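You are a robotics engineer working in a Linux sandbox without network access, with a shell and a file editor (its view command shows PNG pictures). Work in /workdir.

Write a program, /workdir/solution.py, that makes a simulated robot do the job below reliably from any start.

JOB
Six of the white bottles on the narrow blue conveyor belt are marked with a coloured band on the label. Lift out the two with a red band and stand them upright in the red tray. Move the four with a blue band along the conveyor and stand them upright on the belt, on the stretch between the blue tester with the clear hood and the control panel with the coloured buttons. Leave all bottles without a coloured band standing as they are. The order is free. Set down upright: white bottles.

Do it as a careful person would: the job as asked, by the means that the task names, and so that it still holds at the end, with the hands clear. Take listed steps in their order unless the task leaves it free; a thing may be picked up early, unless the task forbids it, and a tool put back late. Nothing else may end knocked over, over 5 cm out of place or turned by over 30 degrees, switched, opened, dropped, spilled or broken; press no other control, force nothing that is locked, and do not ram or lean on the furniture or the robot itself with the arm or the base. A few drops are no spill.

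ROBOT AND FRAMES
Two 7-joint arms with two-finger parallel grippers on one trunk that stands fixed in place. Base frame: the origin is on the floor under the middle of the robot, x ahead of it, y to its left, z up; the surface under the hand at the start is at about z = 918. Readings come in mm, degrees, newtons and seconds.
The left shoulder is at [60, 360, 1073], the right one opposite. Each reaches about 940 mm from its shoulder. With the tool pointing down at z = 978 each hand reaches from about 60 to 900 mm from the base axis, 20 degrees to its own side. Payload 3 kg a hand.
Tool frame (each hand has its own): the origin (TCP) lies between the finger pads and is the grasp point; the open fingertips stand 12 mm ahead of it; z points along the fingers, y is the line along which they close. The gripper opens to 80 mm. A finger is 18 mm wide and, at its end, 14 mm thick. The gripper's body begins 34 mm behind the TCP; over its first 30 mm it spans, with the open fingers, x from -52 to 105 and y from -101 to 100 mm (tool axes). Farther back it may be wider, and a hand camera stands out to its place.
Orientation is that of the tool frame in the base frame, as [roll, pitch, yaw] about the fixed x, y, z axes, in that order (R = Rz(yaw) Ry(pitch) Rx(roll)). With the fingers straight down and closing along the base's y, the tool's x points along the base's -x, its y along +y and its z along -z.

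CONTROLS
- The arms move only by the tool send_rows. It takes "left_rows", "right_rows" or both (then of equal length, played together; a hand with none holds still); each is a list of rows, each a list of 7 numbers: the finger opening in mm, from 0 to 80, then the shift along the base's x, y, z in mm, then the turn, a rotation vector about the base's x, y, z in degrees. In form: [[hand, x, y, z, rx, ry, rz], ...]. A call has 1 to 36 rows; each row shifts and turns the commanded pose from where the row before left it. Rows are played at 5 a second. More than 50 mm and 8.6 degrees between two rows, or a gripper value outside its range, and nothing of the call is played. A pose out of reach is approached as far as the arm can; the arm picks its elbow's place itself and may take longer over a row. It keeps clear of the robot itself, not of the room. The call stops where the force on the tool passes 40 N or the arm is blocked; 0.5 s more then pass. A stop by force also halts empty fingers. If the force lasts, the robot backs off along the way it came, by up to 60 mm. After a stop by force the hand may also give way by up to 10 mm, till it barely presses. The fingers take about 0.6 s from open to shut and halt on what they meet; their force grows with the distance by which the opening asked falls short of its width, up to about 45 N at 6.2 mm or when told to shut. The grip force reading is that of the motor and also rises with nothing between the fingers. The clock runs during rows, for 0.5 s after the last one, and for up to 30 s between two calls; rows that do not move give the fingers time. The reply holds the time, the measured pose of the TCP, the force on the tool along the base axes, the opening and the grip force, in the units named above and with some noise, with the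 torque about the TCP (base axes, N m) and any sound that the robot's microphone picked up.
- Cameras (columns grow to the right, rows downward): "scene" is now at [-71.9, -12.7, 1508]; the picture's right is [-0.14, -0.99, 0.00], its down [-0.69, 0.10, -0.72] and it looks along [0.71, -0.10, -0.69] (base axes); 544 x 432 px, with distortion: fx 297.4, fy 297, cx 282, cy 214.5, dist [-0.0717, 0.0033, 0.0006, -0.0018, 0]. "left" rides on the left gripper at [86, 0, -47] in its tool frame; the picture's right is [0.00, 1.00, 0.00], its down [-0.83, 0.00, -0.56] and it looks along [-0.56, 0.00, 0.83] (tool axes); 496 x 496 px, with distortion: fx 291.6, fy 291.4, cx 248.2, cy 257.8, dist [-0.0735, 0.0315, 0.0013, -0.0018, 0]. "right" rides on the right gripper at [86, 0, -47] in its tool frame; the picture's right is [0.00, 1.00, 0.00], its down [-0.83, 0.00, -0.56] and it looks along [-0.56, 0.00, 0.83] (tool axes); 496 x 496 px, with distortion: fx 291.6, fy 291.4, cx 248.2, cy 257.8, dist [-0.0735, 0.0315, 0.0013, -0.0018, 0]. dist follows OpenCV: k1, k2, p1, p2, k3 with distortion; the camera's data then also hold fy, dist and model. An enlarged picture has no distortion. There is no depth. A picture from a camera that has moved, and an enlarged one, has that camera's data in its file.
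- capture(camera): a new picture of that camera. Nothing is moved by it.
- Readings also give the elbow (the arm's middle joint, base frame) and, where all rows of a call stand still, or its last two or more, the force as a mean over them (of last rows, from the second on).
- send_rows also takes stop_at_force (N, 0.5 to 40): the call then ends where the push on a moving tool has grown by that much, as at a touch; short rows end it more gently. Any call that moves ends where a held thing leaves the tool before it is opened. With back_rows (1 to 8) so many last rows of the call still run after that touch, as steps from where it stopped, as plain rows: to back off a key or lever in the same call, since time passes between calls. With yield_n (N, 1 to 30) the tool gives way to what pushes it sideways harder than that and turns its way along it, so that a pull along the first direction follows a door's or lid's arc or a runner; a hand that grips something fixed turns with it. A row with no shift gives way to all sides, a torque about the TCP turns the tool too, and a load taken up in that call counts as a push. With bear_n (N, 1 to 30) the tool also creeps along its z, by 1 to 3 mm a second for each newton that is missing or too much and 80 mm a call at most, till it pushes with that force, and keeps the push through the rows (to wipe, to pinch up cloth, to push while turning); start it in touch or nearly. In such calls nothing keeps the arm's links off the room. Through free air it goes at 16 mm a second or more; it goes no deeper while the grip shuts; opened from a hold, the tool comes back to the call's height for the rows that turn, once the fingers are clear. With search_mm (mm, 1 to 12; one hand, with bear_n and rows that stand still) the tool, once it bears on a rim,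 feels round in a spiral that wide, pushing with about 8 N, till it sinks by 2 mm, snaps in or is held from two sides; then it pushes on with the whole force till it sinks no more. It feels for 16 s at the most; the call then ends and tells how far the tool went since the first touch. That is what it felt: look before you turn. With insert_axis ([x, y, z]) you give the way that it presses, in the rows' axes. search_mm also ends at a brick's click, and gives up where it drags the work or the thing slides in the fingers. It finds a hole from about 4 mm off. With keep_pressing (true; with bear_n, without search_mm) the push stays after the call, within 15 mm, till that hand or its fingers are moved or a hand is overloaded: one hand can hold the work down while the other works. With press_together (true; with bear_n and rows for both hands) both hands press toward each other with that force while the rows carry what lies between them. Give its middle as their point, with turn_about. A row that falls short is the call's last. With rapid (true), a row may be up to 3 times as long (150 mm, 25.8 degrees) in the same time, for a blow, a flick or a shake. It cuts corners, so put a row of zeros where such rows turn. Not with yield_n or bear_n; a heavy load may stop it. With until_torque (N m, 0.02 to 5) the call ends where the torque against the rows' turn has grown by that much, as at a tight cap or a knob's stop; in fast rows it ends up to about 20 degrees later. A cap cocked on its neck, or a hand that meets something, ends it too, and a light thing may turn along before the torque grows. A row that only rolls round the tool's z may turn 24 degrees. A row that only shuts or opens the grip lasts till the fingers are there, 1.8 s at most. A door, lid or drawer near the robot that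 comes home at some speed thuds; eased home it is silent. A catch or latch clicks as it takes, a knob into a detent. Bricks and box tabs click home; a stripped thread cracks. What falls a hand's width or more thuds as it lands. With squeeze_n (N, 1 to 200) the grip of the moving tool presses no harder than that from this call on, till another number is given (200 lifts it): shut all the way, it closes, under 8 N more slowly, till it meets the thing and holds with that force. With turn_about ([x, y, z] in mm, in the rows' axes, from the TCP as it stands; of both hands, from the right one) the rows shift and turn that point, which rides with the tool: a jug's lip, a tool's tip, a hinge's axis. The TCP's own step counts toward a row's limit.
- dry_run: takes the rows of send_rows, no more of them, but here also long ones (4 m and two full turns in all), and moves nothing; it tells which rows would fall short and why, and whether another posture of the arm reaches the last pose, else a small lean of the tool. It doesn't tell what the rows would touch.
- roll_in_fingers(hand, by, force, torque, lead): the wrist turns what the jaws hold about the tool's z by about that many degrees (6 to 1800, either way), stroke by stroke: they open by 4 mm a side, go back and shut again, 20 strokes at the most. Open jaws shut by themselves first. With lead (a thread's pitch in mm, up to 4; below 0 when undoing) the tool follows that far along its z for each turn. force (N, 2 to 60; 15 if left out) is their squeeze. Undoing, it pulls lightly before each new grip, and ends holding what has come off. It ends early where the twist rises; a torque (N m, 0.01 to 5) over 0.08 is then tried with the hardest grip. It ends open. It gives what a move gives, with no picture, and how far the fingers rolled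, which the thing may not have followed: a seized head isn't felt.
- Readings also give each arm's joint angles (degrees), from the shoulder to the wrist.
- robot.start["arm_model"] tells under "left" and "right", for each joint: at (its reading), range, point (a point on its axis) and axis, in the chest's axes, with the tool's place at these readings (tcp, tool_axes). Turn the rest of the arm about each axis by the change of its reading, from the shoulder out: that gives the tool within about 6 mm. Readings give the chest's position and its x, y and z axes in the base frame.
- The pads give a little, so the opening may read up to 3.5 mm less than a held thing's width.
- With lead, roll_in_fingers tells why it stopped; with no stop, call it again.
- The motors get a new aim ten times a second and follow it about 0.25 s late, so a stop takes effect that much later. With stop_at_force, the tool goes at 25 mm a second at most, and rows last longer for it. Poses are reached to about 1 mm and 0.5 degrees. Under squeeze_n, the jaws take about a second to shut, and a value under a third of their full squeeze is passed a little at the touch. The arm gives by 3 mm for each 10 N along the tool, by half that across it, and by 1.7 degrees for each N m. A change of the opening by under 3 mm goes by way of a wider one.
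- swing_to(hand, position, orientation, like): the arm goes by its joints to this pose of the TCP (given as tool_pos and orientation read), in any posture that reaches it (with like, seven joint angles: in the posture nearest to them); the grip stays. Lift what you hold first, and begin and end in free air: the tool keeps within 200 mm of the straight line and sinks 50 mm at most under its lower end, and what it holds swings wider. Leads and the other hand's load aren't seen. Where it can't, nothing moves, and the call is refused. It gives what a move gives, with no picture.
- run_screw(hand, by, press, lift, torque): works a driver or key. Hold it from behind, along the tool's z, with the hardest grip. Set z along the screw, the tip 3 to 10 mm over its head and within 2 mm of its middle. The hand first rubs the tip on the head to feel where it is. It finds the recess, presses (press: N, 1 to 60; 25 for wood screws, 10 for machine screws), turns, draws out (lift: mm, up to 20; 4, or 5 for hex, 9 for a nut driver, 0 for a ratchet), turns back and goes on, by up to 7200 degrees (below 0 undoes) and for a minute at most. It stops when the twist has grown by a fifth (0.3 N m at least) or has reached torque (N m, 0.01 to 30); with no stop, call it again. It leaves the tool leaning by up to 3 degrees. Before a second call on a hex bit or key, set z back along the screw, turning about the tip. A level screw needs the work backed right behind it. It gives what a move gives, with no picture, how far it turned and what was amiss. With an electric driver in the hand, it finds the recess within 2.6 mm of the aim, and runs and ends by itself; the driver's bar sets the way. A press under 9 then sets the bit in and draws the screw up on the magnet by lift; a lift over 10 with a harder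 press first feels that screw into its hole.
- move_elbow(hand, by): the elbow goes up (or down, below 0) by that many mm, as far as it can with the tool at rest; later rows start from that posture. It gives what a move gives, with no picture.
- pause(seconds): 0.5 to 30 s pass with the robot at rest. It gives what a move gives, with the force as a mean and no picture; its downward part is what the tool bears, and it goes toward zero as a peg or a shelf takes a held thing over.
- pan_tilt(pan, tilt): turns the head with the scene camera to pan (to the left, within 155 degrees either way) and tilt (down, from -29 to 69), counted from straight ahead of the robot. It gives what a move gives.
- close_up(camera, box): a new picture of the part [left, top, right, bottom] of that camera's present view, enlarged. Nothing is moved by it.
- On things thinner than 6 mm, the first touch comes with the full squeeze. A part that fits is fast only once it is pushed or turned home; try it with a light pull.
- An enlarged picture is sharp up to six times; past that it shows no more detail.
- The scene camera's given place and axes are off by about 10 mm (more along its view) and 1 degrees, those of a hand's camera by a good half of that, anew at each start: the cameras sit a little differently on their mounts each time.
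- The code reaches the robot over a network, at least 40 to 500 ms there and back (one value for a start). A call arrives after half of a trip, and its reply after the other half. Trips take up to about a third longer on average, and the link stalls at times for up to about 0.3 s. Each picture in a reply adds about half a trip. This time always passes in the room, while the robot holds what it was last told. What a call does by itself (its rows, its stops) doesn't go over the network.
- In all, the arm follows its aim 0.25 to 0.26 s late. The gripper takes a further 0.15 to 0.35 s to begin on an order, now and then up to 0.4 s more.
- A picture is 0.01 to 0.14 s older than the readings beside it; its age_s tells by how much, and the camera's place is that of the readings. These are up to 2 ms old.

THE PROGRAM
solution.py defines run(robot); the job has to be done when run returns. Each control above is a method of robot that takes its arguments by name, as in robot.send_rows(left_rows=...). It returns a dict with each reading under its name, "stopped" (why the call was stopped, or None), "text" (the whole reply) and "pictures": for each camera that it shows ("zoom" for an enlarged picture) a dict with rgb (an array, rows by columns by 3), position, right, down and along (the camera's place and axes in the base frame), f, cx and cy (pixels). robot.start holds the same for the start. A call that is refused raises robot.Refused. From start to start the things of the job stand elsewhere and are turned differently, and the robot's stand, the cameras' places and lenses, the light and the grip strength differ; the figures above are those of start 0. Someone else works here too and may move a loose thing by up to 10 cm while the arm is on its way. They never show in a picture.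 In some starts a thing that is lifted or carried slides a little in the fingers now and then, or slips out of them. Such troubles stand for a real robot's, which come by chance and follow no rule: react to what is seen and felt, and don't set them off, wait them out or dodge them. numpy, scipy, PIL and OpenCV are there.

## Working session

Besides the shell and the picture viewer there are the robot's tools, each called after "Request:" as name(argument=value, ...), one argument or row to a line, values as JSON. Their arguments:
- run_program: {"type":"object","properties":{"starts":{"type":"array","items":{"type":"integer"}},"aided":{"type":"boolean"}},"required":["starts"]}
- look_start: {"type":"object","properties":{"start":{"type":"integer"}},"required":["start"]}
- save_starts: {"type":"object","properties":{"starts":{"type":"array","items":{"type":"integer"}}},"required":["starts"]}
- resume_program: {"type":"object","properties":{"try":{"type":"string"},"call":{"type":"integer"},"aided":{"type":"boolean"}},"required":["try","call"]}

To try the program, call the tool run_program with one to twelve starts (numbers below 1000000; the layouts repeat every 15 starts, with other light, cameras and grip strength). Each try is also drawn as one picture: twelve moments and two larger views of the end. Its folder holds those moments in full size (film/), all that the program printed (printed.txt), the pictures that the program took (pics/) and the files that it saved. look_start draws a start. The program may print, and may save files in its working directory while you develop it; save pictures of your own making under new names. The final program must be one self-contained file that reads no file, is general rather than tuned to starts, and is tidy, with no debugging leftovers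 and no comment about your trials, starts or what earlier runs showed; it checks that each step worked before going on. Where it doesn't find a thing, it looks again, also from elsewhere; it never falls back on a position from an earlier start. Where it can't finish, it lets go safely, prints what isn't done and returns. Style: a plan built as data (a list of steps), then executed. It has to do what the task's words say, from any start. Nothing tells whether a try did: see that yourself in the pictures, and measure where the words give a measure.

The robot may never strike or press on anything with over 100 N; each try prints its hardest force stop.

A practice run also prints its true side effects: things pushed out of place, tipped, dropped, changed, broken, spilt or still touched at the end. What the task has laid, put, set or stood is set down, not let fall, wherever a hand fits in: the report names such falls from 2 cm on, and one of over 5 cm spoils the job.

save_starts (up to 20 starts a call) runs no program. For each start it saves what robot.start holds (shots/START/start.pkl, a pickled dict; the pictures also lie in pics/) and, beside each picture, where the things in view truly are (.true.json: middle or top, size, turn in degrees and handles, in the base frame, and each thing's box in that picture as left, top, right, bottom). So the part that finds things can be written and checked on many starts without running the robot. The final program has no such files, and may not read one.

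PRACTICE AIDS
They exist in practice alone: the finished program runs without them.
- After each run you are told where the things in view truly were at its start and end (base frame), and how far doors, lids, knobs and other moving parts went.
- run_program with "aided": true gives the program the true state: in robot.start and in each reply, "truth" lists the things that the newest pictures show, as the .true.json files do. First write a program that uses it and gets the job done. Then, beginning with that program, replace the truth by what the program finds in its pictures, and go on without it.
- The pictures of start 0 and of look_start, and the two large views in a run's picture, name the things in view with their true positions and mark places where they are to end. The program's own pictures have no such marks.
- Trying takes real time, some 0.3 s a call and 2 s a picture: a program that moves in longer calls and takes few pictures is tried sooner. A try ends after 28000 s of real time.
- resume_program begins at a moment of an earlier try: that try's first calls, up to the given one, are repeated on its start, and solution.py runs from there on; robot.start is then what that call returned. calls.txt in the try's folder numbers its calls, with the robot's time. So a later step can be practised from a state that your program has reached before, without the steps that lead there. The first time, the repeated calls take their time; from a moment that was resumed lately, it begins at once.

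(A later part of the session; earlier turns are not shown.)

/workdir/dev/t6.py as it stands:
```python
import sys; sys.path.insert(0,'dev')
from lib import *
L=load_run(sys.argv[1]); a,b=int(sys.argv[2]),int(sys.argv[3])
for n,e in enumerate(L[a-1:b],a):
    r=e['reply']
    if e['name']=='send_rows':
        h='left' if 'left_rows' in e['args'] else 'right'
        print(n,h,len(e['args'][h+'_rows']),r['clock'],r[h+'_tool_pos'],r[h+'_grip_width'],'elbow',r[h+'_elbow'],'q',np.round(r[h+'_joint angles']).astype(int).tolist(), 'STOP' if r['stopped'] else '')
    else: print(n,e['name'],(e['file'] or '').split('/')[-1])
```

Request:
run_program(
  starts=[47,49,52,45],
  aided=true,
)

```text
start 47: the program ran to its end; ended at 455 s after 294 calls; force stops 0; side effects: none; picture: runs/015_start47/film.png
truly, at the start (base frame, mm): reject bottle middle [720.0, 178.0, 966.0], turned 90.0 degrees; red reject tray top [474.0, -369.0, 921.0], turned -152.0 degrees; reject bottle middle [720.0, -2.0, 966.0], turned 0.0 degrees; sample bottle middle [714.0, -66.0, 966.0], turned 7.0 degrees; belt's infeed stretch top [720.0, -330.0, 920.0], turned 0.0 degrees; sample bottle middle [720.0, 43.0, 966.0], turned -90.0 degrees; sample bottle middle [720.0, 133.0, 966.0], turned 180.0 degrees; sample bottle middle [720.0, 268.0, 966.0], turned 0.0 degrees; gold cap middle [722.0, 222.0, 1009.0], turned -63.0 degrees; gold cap middle [720.0, 268.0, 1009.0], turned 0.0 degrees; gold cap middle [615.0, 318.0, 1011.0], turned -113.0 degrees; gold cap middle [720.0, 178.0, 1009.0], turned 90.0 degrees; gold cap middle [722.0, 312.0, 1009.0], turned -35.0 degrees; gold cap middle [554.0, 318.0, 1011.0], turned -96.0 degrees; gold cap middle [720.0, 133.0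, 1009.0], turned 180.0 degrees; gold cap middle [723.0, 357.0, 1009.0], turned -39.0 degrees
truly, at the end (base frame, mm): reject bottle middle [441.0, -387.0, 968.0], turned 90.0 degrees; red reject tray top [474.0, -369.0, 921.0], turned -152.0 degrees; reject bottle middle [542.0, -342.0, 968.0], turned 12.0 degrees; sample bottle middle [719.0, -436.0, 966.0], turned 7.0 degrees; belt's infeed stretch top [720.0, -330.0, 920.0], turned 0.0 degrees; sample bottle middle [717.0, -364.0, 966.0], turned -120.0 degrees; sample bottle middle [717.0, -292.0, 966.0], turned 158.0 degrees; sample bottle middle [720.0, -220.0, 966.0], turned 37.0 degrees; gold cap middle [496.0, 478.0, 1011.0], turned -87.0 degrees; gold cap middle [441.0, -387.0, 1011.0], turned 90.0 degrees; start button middle [507.0, -565.0, 982.0], slid to -0.0 (shut 0.0, open 4.0); gold cap middle [497.0, 401.0, 1011.0], turned -103.0 degrees; stop button middle [507.0, -630.0, 982.0], slid to -0.0 (shut 0.0, open 4.0); gold cap middle [554.0, 482.0, 1011.0], turned -112.0 degrees; white bottle middle [496.0, 478.0, 968.0], turned -87.0 degrees; jog button middle [507.0, -695.0, 982.0], slid to -0.0 (shut 0.0, open 4.0)
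truly, parts that move: start button slides from 0 (shut) to 4 (open) mm: -0 at the start, -0 to -0 on the way, -0 at the end; stop button slides from 0 (shut) to 4 (open) mm: -0 at the start, -0 to -0 on the way, -0 at the end; jog button slides from 0 (shut) to 4 (open) mm: -0 at the start, -0 to -0 on the way, -0 at the end; test button slides from 0 (shut) to 4 (open) mm: -0 at the start, -0 to -0 on the way, -0 at the end; tester hood turns from 0 (shut) to 95 (open) degrees: -0 at the start, -0 to -0 on the way, -0 at the end; speed dial turns from 0 (shut) to 90 (open) degrees: 45 at the start, 45 to 45 on the way, 45 at the end; stop gate turns from 0 (shut) to 90 (open) degrees: 0 at the start, 0 to 0 on the way, 0 at the end; direction switch turns from 0 (shut) to 90 (open) degrees: 0 at the start, 0 to 0 on the way, 0 at the end
      #71 HANG slide/off/tilt [9.5, 1.0, 0.0, -0.0, 1.0] shares [0.9399999976158142, 0.5799999833106995, 0.949999988079071, 0.9700000286102295, 0.4699999988079071] at [627.0, -211.0, 1019.0]
  #71 t=122.7 hold_upright right@[627.3, -211.2, 1018.8] w=27.0 [440.0, -390.0]
      #75 HANG slide/off/tilt [8.5, 1.0, 0.0, -0.0, -0.5] shares [0.9399999976158142, 0.6000000238418579, 0.949999988079071, 0.9599999785423279, 0.47999998927116394] at [620.0, -211.0, 1030.0]
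      #95 HANG slide/off/tilt [-1.0, 0.0, -3.0, -24.5, 35.8] shares [1.0, 0.0, 0.949999988079071, 0.23000000417232513, 0.2800000011920929] at [541.0, -346.0, 1054.0]
      #98 stop: stopped in row 1 (right hand): the held thing left the tool; the commanded pose is now the measured one | [540.7, -346.1, 1053.4] w=0.0 F=[0.6, 1.0, 0.2]
bring: right arm stopped in row 1 (right hand): the held thing left the tool; the commanded pose is now the measured one
  #100 t=164.2 search red
END 294

start 49: the program ran to its end; ended at 516 s after 320 calls; force stops 0; side effects: none; picture: runs/015_start49/film.png
truly, at the start (base frame, mm): reject bottle middle [770.0, 228.0, 966.0], turned 90.0 degrees; red reject tray top [320.0, 17.0, 921.0], turned 154.0 degrees; reject bottle middle [779.0, 34.0, 966.0], turned -38.0 degrees; sample bottle middle [772.0, -47.0, 966.0], turned 138.0 degrees; belt's infeed stretch top [770.0, -280.0, 920.0], turned 0.0 degrees; sample bottle middle [770.0, 93.0, 966.0], turned -90.0 degrees; sample bottle middle [770.0, 183.0, 966.0], turned 180.0 degrees; sample bottle middle [770.0, 318.0, 966.0], turned 0.0 degrees; gold cap middle [546.0, 371.0, 1011.0], turned -89.0 degrees; gold cap middle [604.0, 368.0, 1011.0], turned -96.0 degrees; gold cap middle [547.0, 451.0, 1011.0], turned -103.0 degrees; white bottle middle [546.0, 371.0, 968.0], turned -89.0 degrees; gold cap middle [665.0, 368.0, 1011.0], turned -113.0 degrees; gold cap middle [605.0, 452.0, 1011.0], turned -70.0 degrees; white bottle middle [604.0, 368.0, 968.0], turned -96.0 degrees; white bottle middle [547.0, 451.0, 968.0], turned -103.0 degrees
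truly, at the end (base frame, mm): reject bottle middle [353.0, -2.0, 968.0], turned 90.0 degrees; red reject tray top [320.0, 17.0, 921.0], turned 154.0 degrees; reject bottle middle [281.0, 37.0, 968.0], turned -35.0 degrees; sample bottle middle [770.0, -387.0, 966.0], turned 130.0 degrees; belt's infeed stretch top [770.0, -280.0, 920.0], turned 0.0 degrees; sample bottle middle [771.0, -313.0, 966.0], turned -89.0 degrees; sample bottle middle [769.0, -242.0, 966.0], turned 171.0 degrees; sample bottle middle [770.0, -171.0, 966.0], turned 45.0 degrees; gold cap middle [546.0, 528.0, 1011.0], turned -87.0 degrees; gold cap middle [547.0, 451.0, 1011.0], turned -103.0 degrees; start button middle [557.0, -515.0, 982.0], slid to -0.0 (shut 0.0, open 4.0); stop button middle [557.0, -580.0, 982.0], slid to -0.0 (shut 0.0, open 4.0); white bottle middle [546.0, 528.0, 968.0], turned -87.0 degrees; gold cap middle [546.0, 371.0, 1011.0], turned -89.0 degrees; gold cap middle [604.0, 532.0, 1011.0], turned -112.0 degrees; jog button middle [557.0, -645.0, 982.0], slid to -0.0 (shut 0.0, open 4.0)
truly, parts that move: start button slides from 0 (shut) to 4 (open) mm: -0 at the start, -0 to -0 on the way, -0 at the end; stop button slides from 0 (shut) to 4 (open) mm: -0 at the start, -0 to -0 on the way, -0 at the end; jog button slides from 0 (shut) to 4 (open) mm: -0 at the start, -0 to -0 on the way, -0 at the end; test button slides from 0 (shut) to 4 (open) mm: -0 at the start, -0 to -0 on the way, -0 at the end; tester hood turns from 0 (shut) to 95 (open) degrees: -0 at the start, -0 to -0 on the way, -0 at the end; speed dial turns from 0 (shut) to 90 (open) degrees: 45 at the start, 45 to 45 on the way, 45 at the end; stop gate turns from 0 (shut) to 90 (open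) degrees: 0 at the start, 0 to 0 on the way, 0 at the end; direction switch turns from 0 (shut) to 90 (open) degrees: 0 at the start, 0 to 0 on the way, 0 at the end
      #47 HANG slide/off/tilt [15.5, 3.0, -0.0, -0.5, -0.5] shares [0.8899999856948853, 0.7400000095367432, 0.949999988079071, 0.8299999833106995, 0.5] at [730.0, -147.0, 1022.0]
  #47 t=92.2 hold_upright right@[730.2, -147.4, 1021.5] w=27.2 [769.0, -386.0]
      #51 HANG slide/off/tilt [15.0, 2.5, -0.0, -0.0, 0.5] shares [0.9399999976158142, 0.6100000143051147, 0.9700000286102295, 0.8999999761581421, 0.5699999928474426] at [668.0, -149.0, 1034.0]
      #91 HANG slide/off/tilt [12.5, 1.0, 0.5, 1.6, -6.5] shares [0.9300000071525574, 0.6800000071525574, 0.9599999785423279, 0.9399999976158142, 0.5899999737739563] at [692.0, -40.0, 1021.0]
  #91 t=154.3 hold_upright left@[692.3, -39.9, 1020.6] w=28.0 [279.0, 36.0]
      #95 HANG slide/off/tilt [12.5, 1.0, -1.5, -0.0, -0.6] shares [0.9399999976158142, 0.6700000166893005, 0.9599999785423279, 0.949999988079071, 0.5899999737739563] at [669.0, -18.0, 1031.0]
      #205 HANG slide/off/tilt [14.0, 1.5, -0.5, 1.0, -0.5] shares [0.9300000071525574, 0.5799999833106995, 0.9300000071525574, 0.9200000166893005, 0.5199999809265137] at [719.0, -119.0, 1019.0]
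  #205 t=326.4 hold_upright right@[718.9, -118.6, 1018.7] w=27.2 [769.0, -241.0]
      #209 HANG slide/off/tilt [13.5, 1.5, -0.5, -0.0, 0.5] shares [0.949999988079071, 0.5299999713897705, 0.9399999976158142, 0.9100000262260437, 0.5699999928474426] at [669.0, -120.0, 1032.0]
      #224 HANG slide/off/tilt [16.0, -2.5, -0.0, 3.0, -2.1] shares [0.9399999976158142, 0.5199999809265137, 0.8999999761581421, 0.9300000071525574, 0.5400000214576721] at [723.0, -169.0, 1021.0]
  #224 t=357.1 hold_upright right@[723.4, -169.3, 1021.1] w=27.2 [769.0, -241.0]
      #228 HANG slide/off/tilt [15.5, -2.5, -0.0, -0.5, 0.0] shares [0.8399999737739563, 0.5899999737739563, 0.9100000262260437, 0.9300000071525574, 0.5199999809265137] at [770.0, -242.0, 1036.0]
END 320

start 52: the program ran to its end; ended at 589 s after 362 calls; force stops 0; side effects: none; picture: runs/015_start52/film.png
truly, at the start (base frame, mm): reject bottle middle [770.0, 278.0, 966.0], turned 90.0 degrees; red reject tray top [509.0, -115.0, 921.0], turned 124.0 degrees; reject bottle middle [709.0, 98.0, 964.0], turned 60.0 degrees; sample bottle middle [775.0, -5.0, 966.0], turned 57.0 degrees; belt's infeed stretch top [770.0, -230.0, 920.0], turned 0.0 degrees; sample bottle middle [770.0, 143.0, 966.0], turned -90.0 degrees; sample bottle middle [770.0, 233.0, 966.0], turned 180.0 degrees; sample bottle middle [770.0, 368.0, 966.0], turned 0.0 degrees; gold cap middle [604.0, 418.0, 1011.0], turned -96.0 degrees; gold cap middle [546.0, 421.0, 1011.0], turned -89.0 degrees; gold cap middle [665.0, 418.0, 1011.0], turned -113.0 degrees; white bottle middle [604.0, 418.0, 968.0], turned -96.0 degrees; white bottle middle [546.0, 421.0, 968.0], turned -89.0 degrees; gold cap middle [770.0,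 278.0, 1009.0], turned 90.0 degrees; gold cap middle [770.0, 233.0, 1009.0], turned 180.0 degrees; gold cap middle [772.0, 322.0, 1009.0], turned -63.0 degrees
truly, at the end (base frame, mm): reject bottle middle [539.0, -150.0, 968.0], turned 94.0 degrees; red reject tray top [509.0, -115.0, 921.0], turned 123.0 degrees; reject bottle middle [489.0, -78.0, 968.0], turned 60.0 degrees; sample bottle middle [773.0, -119.0, 966.0], turned 57.0 degrees; belt's infeed stretch top [770.0, -230.0, 920.0], turned 0.0 degrees; sample bottle middle [770.0, -336.0, 966.0], turned -90.0 degrees; sample bottle middle [770.0, -263.0, 966.0], turned -172.0 degrees; sample bottle middle [770.0, -190.0, 966.0], turned 46.0 degrees; gold cap middle [546.0, 578.0, 1011.0], turned -87.0 degrees; gold cap middle [547.0, 501.0, 1011.0], turned -103.0 degrees; gold cap middle [546.0, 421.0, 1011.0], turned -89.0 degrees; stop button middle [557.0, -530.0, 982.0], slid to -0.0 (shut 0.0, open 4.0); jog button middle [557.0, -595.0, 982.0], slid to -0.0 (shut 0.0, open 4.0); white bottle middle [546.0, 578.0, 968.0], turned -87.0 degrees; start button middle [557.0, -465.0, 982.0], slid to -0.0 (shut 0.0, open 4.0); white bottle middle [547.0, 501.0, 968.0], turned -103.0 degrees
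truly, parts that move: stop button slides from 0 (shut) to 4 (open) mm: -0 at the start, -0 to -0 on the way, -0 at the end; jog button slides from 0 (shut) to 4 (open) mm: -0 at the start, -0 to -0 on the way, -0 at the end; start button slides from 0 (shut) to 4 (open) mm: -0 at the start, -0 to -0 on the way, -0 at the end; test button slides from 0 (shut) to 4 (open) mm: -0 at the start, -0 to -0 on the way, -0 at the end; tester hood turns from 0 (shut) to 95 (open) degrees: -0 at the start, -0 to -0 on the way, -0 at the end; speed dial turns from 0 (shut) to 90 (open) degrees: 45 at the start, 45 to 45 on the way, 45 at the end; stop gate turns from 0 (shut) to 90 (open) degrees: 0 at the start, 0 to 0 on the way, 0 at the end; direction switch turns from 0 (shut) to 90 (open) degrees: 0 at the start, 0 to 0 on the way, 0 at the end
      #42 stop: stopped in row 14 (right hand): the held thing left the tool; the commanded pose is now the measured one | [735.2, -97.4, 1022.5] w=0.2 F=[-0.9, 0.0, 0.3]
bring: right arm stopped in row 14 (right hand): the held thing left the tool; the commanded pose is now the measured one
  #44 t=85.5 search blue
  #46 t=87.6 find_fallen blue [670.0, -71.0, 936.0]
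  #50 t=93.2 stand_up fallen blue mid=[671.5, -70.3, 935.5] head=-157 up=0.00
  #63 t=123.7 search blue
  #67 t=135.4 find_fallen blue [349.0, 80.0, 936.0]
  #71 t=141.0 stand_up fallen blue mid=[350.8, 78.6, 935.5] head=147 up=0.00
stand_up: left arm fell short
      #213 HANG slide/off/tilt [14.0, -1.5, 0.0, 0.4, 0.5] shares [0.9599999785423279, 0.5600000023841858, 0.9700000286102295, 0.9399999976158142, 0.5600000023841858] at [674.0, 257.0, 1020.0]
  #213 t=355.3 hold_upright left@[674.5, 257.3, 1019.6] w=27.2 [537.0, -150.0]
      #217 HANG slide/off/tilt [13.5, -1.5, 0.5, 0.0, 0.0] shares [0.9399999976158142, 0.6200000047683716, 0.9700000286102295, 0.9399999976158142, 0.5699999928474426] at [669.0, 260.0, 1034.0]
  #299 t=470.7 stand_up fallen blue mid=[350.8, 78.6, 935.5] head=147 up=0.00
      #300 left hand would fall short: row 14, 15, 17 (row 14: joint 4, 7 at its end (1 is at the shoulder); short by 26.0 mm and 7.0 degrees; another posture of the arm reaches the last pose)
stand_up: the bottle does not stand where it was set
  #315 t=501.1 search blue
END 362

start 45: the program ran to its end; ended at 456 s after 259 calls; force stops 0; side effects: none; picture: runs/015_start45/film.png
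truly, at the start (base frame, mm): reject bottle middle [720.0, 178.0, 966.0], turned 90.0 degrees; red reject tray top [249.0, -150.0, 921.0], turned -96.0 degrees; reject bottle middle [714.0, -106.0, 966.0], turned 177.0 degrees; sample bottle middle [723.0, -27.0, 966.0], turned 120.0 degrees; belt's infeed stretch top [720.0, -330.0, 920.0], turned 0.0 degrees; sample bottle middle [720.0, 43.0, 966.0], turned -90.0 degrees; sample bottle middle [720.0, 133.0, 966.0], turned 180.0 degrees; sample bottle middle [720.0, 268.0, 966.0], turned 0.0 degrees; gold cap middle [554.0, 318.0, 1011.0], turned -96.0 degrees; gold cap middle [496.0, 321.0, 1011.0], turned -89.0 degrees; gold cap middle [615.0, 318.0, 1011.0], turned -113.0 degrees; white bottle middle [554.0, 318.0, 968.0], turned -96.0 degrees; white bottle middle [496.0, 321.0, 968.0], turned -89.0 degrees; white bottle middle [615.0, 318.0, 968.0], turned -113.0 degrees; gold cap middle [555.0, 402.0, 1011.0], turned -70.0 degrees; gold cap middle [497.0, 401.0, 1011.0], turned -103.0 degrees
truly, at the end (base frame, mm): reject bottle middle [253.0, -104.0, 968.0], turned 90.0 degrees; red reject tray top [249.0, -150.0, 921.0], turned -97.0 degrees; reject bottle middle [243.0, -187.0, 968.0], turned 177.0 degrees; sample bottle middle [723.0, -436.0, 966.0], turned 120.0 degrees; belt's infeed stretch top [720.0, -330.0, 920.0], turned 0.0 degrees; sample bottle middle [722.0, -365.0, 966.0], turned -105.0 degrees; sample bottle middle [721.0, -292.0, 966.0], turned -173.0 degrees; sample bottle middle [722.0, -218.0, 966.0], turned 45.0 degrees; gold cap middle [496.0, 478.0, 1011.0], turned -87.0 degrees; start button middle [507.0, -565.0, 982.0], slid to -0.0 (shut 0.0, open 4.0); gold cap middle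 [497.0, 401.0, 1011.0], turned -103.0 degrees; stop button middle [507.0, -630.0, 982.0], slid to -0.0 (shut 0.0, open 4.0); gold cap middle [554.0, 482.0, 1011.0], turned -112.0 degrees; white bottle middle [496.0, 478.0, 968.0], turned -87.0 degrees; jog button middle [507.0, -695.0, 982.0], slid to -0.0 (shut 0.0, open 4.0); gold cap middle [555.0, 402.0, 1011.0], turned -70.0 degrees
truly, parts that move: start button slides from 0 (shut) to 4 (open) mm: -0 at the start, -0 to -0 on the way, -0 at the end; stop button slides from 0 (shut) to 4 (open) mm: -0 at the start, -0 to -0 on the way, -0 at the end; jog button slides from 0 (shut) to 4 (open) mm: -0 at the start, -0 to -0 on the way, -0 at the end; test button slides from 0 (shut) to 4 (open) mm: -0 at the start, -0 to -0 on the way, -0 at the end; speed dial turns from 0 (shut) to 90 (open) degrees: 45 at the start, 45 to 45 on the way, 45 at the end; stop gate turns from 0 (shut) to 90 (open) degrees: 0 at the start, 0 to 0 on the way, 0 at the end; direction switch turns from 0 (shut) to 90 (open) degrees: 0 at the start, 0 to 0 on the way, 0 at the end; tester hood turns from 0 (shut) to 95 (open) degrees: -0 at the start, -0 to -0 on the way, -0 at the end
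      #155 HANG slide/off/tilt [12.0, 3.5, 0.0, 1.0, 0.0] shares [0.9399999976158142, 0.5899999737739563, 0.9399999976158142, 0.8600000143051147, 0.5600000023841858] at [669.0, -178.0, 1022.0]
  #155 t=279.5 hold_upright right@[668.7, -177.5, 1021.8] w=27.2 [721.0, -292.0]
      #159 HANG slide/off/tilt [11.0, 3.5, -0.0, 0.1, 0.0] shares [0.8700000047683716, 0.6499999761581421, 0.9300000071525574, 0.9300000071525574, 0.5299999713897705] at [717.0, -289.0, 1034.0]
      #246 HANG slide/off/tilt [6.5, 4.5, 1.5, 2.6, 1.0] shares [0.8199999928474426, 0.7200000286102295, 0.949999988079071, 0.8600000143051147, 0.5299999713897705] at [722.0, -220.0, 1021.0]
END 259
```

```bash
cd /workdir; sed -n 4,30p runs/015_start52/full.txt | cut -c1-200; echo ...; grep -A14 "#299" runs/015_start52/full.txt | cut -c1-200; python3 dev/t6.py runs/015_start52 50 78 | cut -c1-160;  python3 dev/t6.py runs/015_start52 299 318 | cut -c1-160; python3 dev/t6.py runs/015_start47 92 100 | cut -c1-160
```

```text
  #32 t=65.5 bring blue@[774.2, -5.5]
  #36 t=71.1 pick_up right@[775.5, -6.1, 1049.6] w=41.8 blue@[775.5, -5.1] pose([775.5, -5.1, 1009.0] yaw=15 lean=15) 28.0
      #42 stop: stopped in row 14 (right hand): the held thing left the tool; the commanded pose is now the measured one | [735.2, -97.4, 1022.5] w=0.2 F=[-0.9, 0.0, 0.3]
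bring: right arm stopped in row 14 (right hand): the held thing left the tool; the commanded pose is now the measured one
  #42 t=82.2 free_hands
  #42 t=82.2 let_go right@[735.2, -97.4, 1022.5] w=0.2
  #44 t=85.5 search blue
  #46 t=87.6 find_fallen blue [670.0, -71.0, 936.0]
  #50 t=93.2 stand_up fallen blue mid=[671.5, -70.3, 935.5] head=-157 up=0.00
  #53 t=100.0 pick_up right@[669.9, -71.2, 1013.2] w=48.6 fallen blue mid=[671.5, -70.3, 935.5] head=-157 up=0.00 pose([669.7, -71.0, 937.5] yaw=203 lean=0) 35.0
  #61 t=119.4 let_go right@[349.4, 79.6, 938.0] w=34.2
  #63 t=123.7 search blue
  #67 t=135.4 find_fallen blue [349.0, 80.0, 936.0]
  #71 t=141.0 stand_up fallen blue mid=[350.8, 78.6, 935.5] head=147 up=0.00
stand_up: left arm fell short
  #75 t=153.8 free_hands
  #76 t=155.3 bring red@[710.3, 98.4]
  #80 t=163.6 pick_up left@[710.8, 97.9, 1049.5] w=42.1 red@[708.6, 98.1] pose([708.6, 98.1, 1007.0] yaw=0 lean=0) 28.0
  #96 t=185.4 let_go left@[488.7, -78.1, 1012.1] w=27.8
  #99 t=188.7 bring blue@[770.6, 143.5]
  #105 t=202.2 pick_up left@[770.5, 143.5, 1050.8] w=41.5 blue@[770.1, 143.7] pose([770.1, 143.7, 1009.0] yaw=-82 lean=0) 28.0
  #118 t=219.6 let_go left@[670.3, -18.7, 1006.3] w=27.8
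  #126 t=233.8 pick_up right@[669.4, -19.1, 1050.5] w=42.4 blue@[670.1, -20.1] pose([670.1, -20.1, 1007.0] yaw=-8 lean=0) 28.0
  #146 t=257.2 let_go right@[769.7, -336.3, 1009.1] w=27.2
  #149 t=260.5 bring blue@[769.5, 234.0]
  #154 t=270.4 pick_up left@[769.5, 233.3, 1049.7] w=41.3 blue@[769.5, 234.0] pose([769.5, 234.0, 1009.0] yaw=-98 lean=0) 28.0
  #174 t=295.0 let_go left@[670.3, -9.5, 1006.6] w=27.4
...
  #299 t=470.7 stand_up fallen blue mid=[350.8, 78.6, 935.5] head=147 up=0.00
      #300 left hand would fall short: row 14, 15, 17 (row 14: joint 4, 7 at its end (1 is at the shoulder); short by 26.0 mm and 7.0 degrees; another posture of the arm reaches the last pose)
  #304 t=482.6 pick_up right@[313.5, 105.2, 1010.1] w=42.5 fallen blue mid=[350.8, 78.6, 935.5] head=147 up=0.00 pose([312.3, 103.7, 937.5] yaw=147 lean=-40) 28.0
  #312 t=497.8 let_go right@[349.4, 89.2, 1012.7] w=27.6
stand_up: the bottle does not stand where it was set
  #315 t=501.1 free_hands
  #315 t=501.1 search blue
  #322 t=525.5 bring blue@[346.0, 91.3]
  #327 t=535.2 pick_up right@[345.5, 90.9, 1048.5] w=41.3 blue@[347.3, 91.2] pose([347.3, 91.2, 1007.0] yaw=-22 lean=8) 28.0
  #349 t=562.9 let_go right@[771.8, -118.5, 1009.3] w=27.3
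  #352 t=566.1 inspect red
  #358 t=577.3 inspect blue
END 362
50 capture 063_right
51 dry_run 
52 right 24 100.0 [669.9, -71.2, 1013.2] 48.6 elbow [295.2, -358.2, 1299.8] q [-16, 36, 52, 91, -30, 68, -161] 
53 capture 067_right
54 right 7 102.1 [669.4, -71.8, 964.8] 48.6 elbow [308.2, -358.8, 1289.7] q [-15, 38, 49, 94, -32, 62, -159] 
55 right 6 103.9 [670.1, -71.5, 935.8] 48.6 elbow [311.5, -359.1, 1278.4] q [-14, 41, 48, 95, -34, 60, -158] 
56 right 1 104.6 [669.0, -71.1, 938.4] 48.6 elbow [315.6, -360.0, 1278.0] q [-14, 40, 48, 95, -34, 60, -158] 
57 right 3 106.3 [669.0, -71.3, 938.2] 34.2 elbow [315.6, -360.0, 1278.0] q [-14, 40, 48, 95, -34, 60, -158] 
58 right 7 108.2 [670.3, -69.9, 987.0] 34.2 elbow [303.7, -354.9, 1291.1] q [-15, 37, 50, 93, -31, 65, -160] 
59 right 36 116.0 [349.8, 80.2, 988.1] 34.2 elbow [135.6, -296.7, 1386.6] q [-8, 6, 65, 129, -7, 49, -86] 
60 right 4 117.3 [349.0, 79.3, 949.0] 34.2 elbow [172.5, -294.7, 1373.1] q [-4, 12, 61, 130, -15, 45, -79] 
61 right 12 119.4 [349.4, 79.6, 938.0] 34.2 elbow [181.7, -296.6, 1366.1] q [-2, 14, 59, 130, -18, 44, -77] STOP
62 right 3 120.8 [349.4, 79.6, 938.0] 48.9 elbow [181.7, -296.6, 1366.1] q [-2, 14, 59, 130, -18, 44, -77] 
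63 right 12 123.7 [349.4, 78.0, 1051.6] 48.9 elbow [73.4, -286.1, 1393.4] q [-8, -6, 64, 125, 6, 58, -94] 
64 right 28 130.2 [330.5, -538.5, 1219.4] 48.9 elbow [-28.0, -224.0, 1355.5] q [-51, -44, 12, 135, 8, 88, -43] 
65 swing_to 
66 left 17 135.4 [325.2, 104.8, 1150.0] 80.2 elbow [-102.3, 325.9, 1354.4] q [3, -42, 32, 139, 21, 79, -20] 
67 capture 085_left
68 left 8 137.8 [348.0, 85.1, 1108.1] 80.2 elbow [-56.8, 336.5, 1376.4] q [9, -33, 30, 141, 17, 69, -50] 
69 capture 087_left
70 left 12 141.0 [339.8, 82.7, 1107.6] 80.2 elbow [-93.9, 290.2, 1355.6] q [-6, -41, 43, 141, 27, 73, 12] 
71 capture 090_left
72 dry_run 
73 left 14 145.2 [330.3, 539.9, 1219.0] 80.2 elbow [-88.4, 310.5, 1362.6] q [-22, -43, -8, 135, -5, 88, -28] 
74 left 36 153.0 [311.9, 105.5, 1025.5] 42.1 elbow [36.2, 563.4, 1326.4] q [70, -50, -36, 174, -80, 28, -110] 
75 left 1 153.8 [312.3, 105.2, 1022.5] 42.1 elbow [39.6, 562.0, 1330.9] q [70, -49, -36, 174, -81, 27, -110] 
76 left 5 155.3 [312.5, 103.9, 1051.4] 42.1 elbow [32.0, 582.9, 1312.4] q [71, -54, -34, 173, -72, 33, -116] 
77 left 35 163.6 [710.8, 97.9, 1049.5] 42.1 elbow [247.4, 208.9, 1292.8] q [53, 36, -42, 80, 24, 73, 9] 
78 close_up 099_zoom
299 capture 331_right
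300 dry_run 
301 dry_run 
302 right 18 475.4 [329.8, -540.8, 1219.9] 42.5 elbow [-37.6, -240.4, 1362.0] q [-45, -43, 8, 135, 5, 88, -40] 
303 right 33 482.6 [313.5, 105.2, 1010.1] 42.5 elbow [-38.0, -200.6, 1339.8] q [-34, -30, 101, 123, -12, 59, -74] 
304 capture 336_right
305 right 6 484.6 [310.6, 101.8, 964.9] 42.5 elbow [-39.1, -181.5, 1327.6] q [-38, -33, 106, 126, -10, 54, -72] 
306 right 6 486.3 [313.6, 103.4, 935.6] 42.5 elbow [-42.2, -163.9, 1315.2] q [-42, -35, 111, 126, -8, 51, -72] 
307 right 1 487.1 [311.3, 103.2, 938.6] 42.5 elbow [-42.0, -166.3, 1316.8] q [-41, -35, 110, 126, -8, 51, -72] 
308 right 3 489.1 [311.4, 103.1, 938.5] 27.6 elbow [-42.0, -166.3, 1316.8] q [-41, -35, 110, 126, -8, 51, -72] 
309 right 4 490.5 [314.1, 104.6, 948.8] 27.6 elbow [-40.3, -169.2, 1317.8] q [-41, -34, 109, 125, -8, 52, -72] 
310 right 21 495.3 [348.3, 90.1, 1023.1] 27.6 elbow [110.1, -219.5, 1363.4] q [-81, -17, 119, 118, 60, 86, -134] 
311 capture 344_right
312 right 12 497.8 [349.4, 89.2, 1012.7] 27.6 elbow [109.0, -212.8, 1360.5] q [-82, -19, 119, 118, 62, 86, -136] STOP
313 right 3 499.3 [349.4, 89.2, 1012.7] 41.3 elbow [109.0, -212.8, 1360.5] q [-82, -19, 119, 118, 62, 86, -136] 
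314 right 6 501.1 [348.6, 90.6, 1052.7] 41.3 elbow [110.7, -237.7, 1373.3] q [-78, -14, 116, 117, 58, 87, -131] 
315 capture 348_right
316 right 30 507.9 [328.6, -541.5, 1217.3] 41.3 elbow [-112.7, -566.8, 1261.2] q [-141, 66, 141, 132, -37, 106, 9] 
317 swing_to 
318 left 17 517.8 [324.0, 111.9, 1151.7] 79.8 elbow [-119.1, 296.3, 1337.5] q [-5, -47, 37, 139, 26, 82, -25] 
92 capture 109_scene
93 right 4 156.4 [613.9, -290.0, 1053.6] 27.5 elbow [157.0, -356.6, 1383.7] q [-22, 3, 29, 118, -2, 59, 8] 
94 right 10 159.1 [540.6, -346.1, 1053.7] 20.7 elbow [87.1, -327.9, 1396.6] q [-28, -12, 29, 133, 6, 57, -3] 
95 capture 112_right
96 capture 113_scene
97 close_up 114_zoom
98 right 14 161.3 [540.7, -346.1, 1053.4] 0.0 elbow [87.1, -327.9, 1396.6] q [-28, -12, 29, 133, 6, 57, -3] STOP
99 right 3 162.9 [540.7, -346.1, 1053.5] 41.8 elbow [87.1, -327.9, 1396.6] q [-28, -12, 29, 133, 6, 57, -3] 
100 right 3 164.2 [540.4, -345.9, 1063.2] 41.8 elbow [78.4, -325.7, 1397.3] q [-28, -13, 29, 132, 7, 59, -4] 
```

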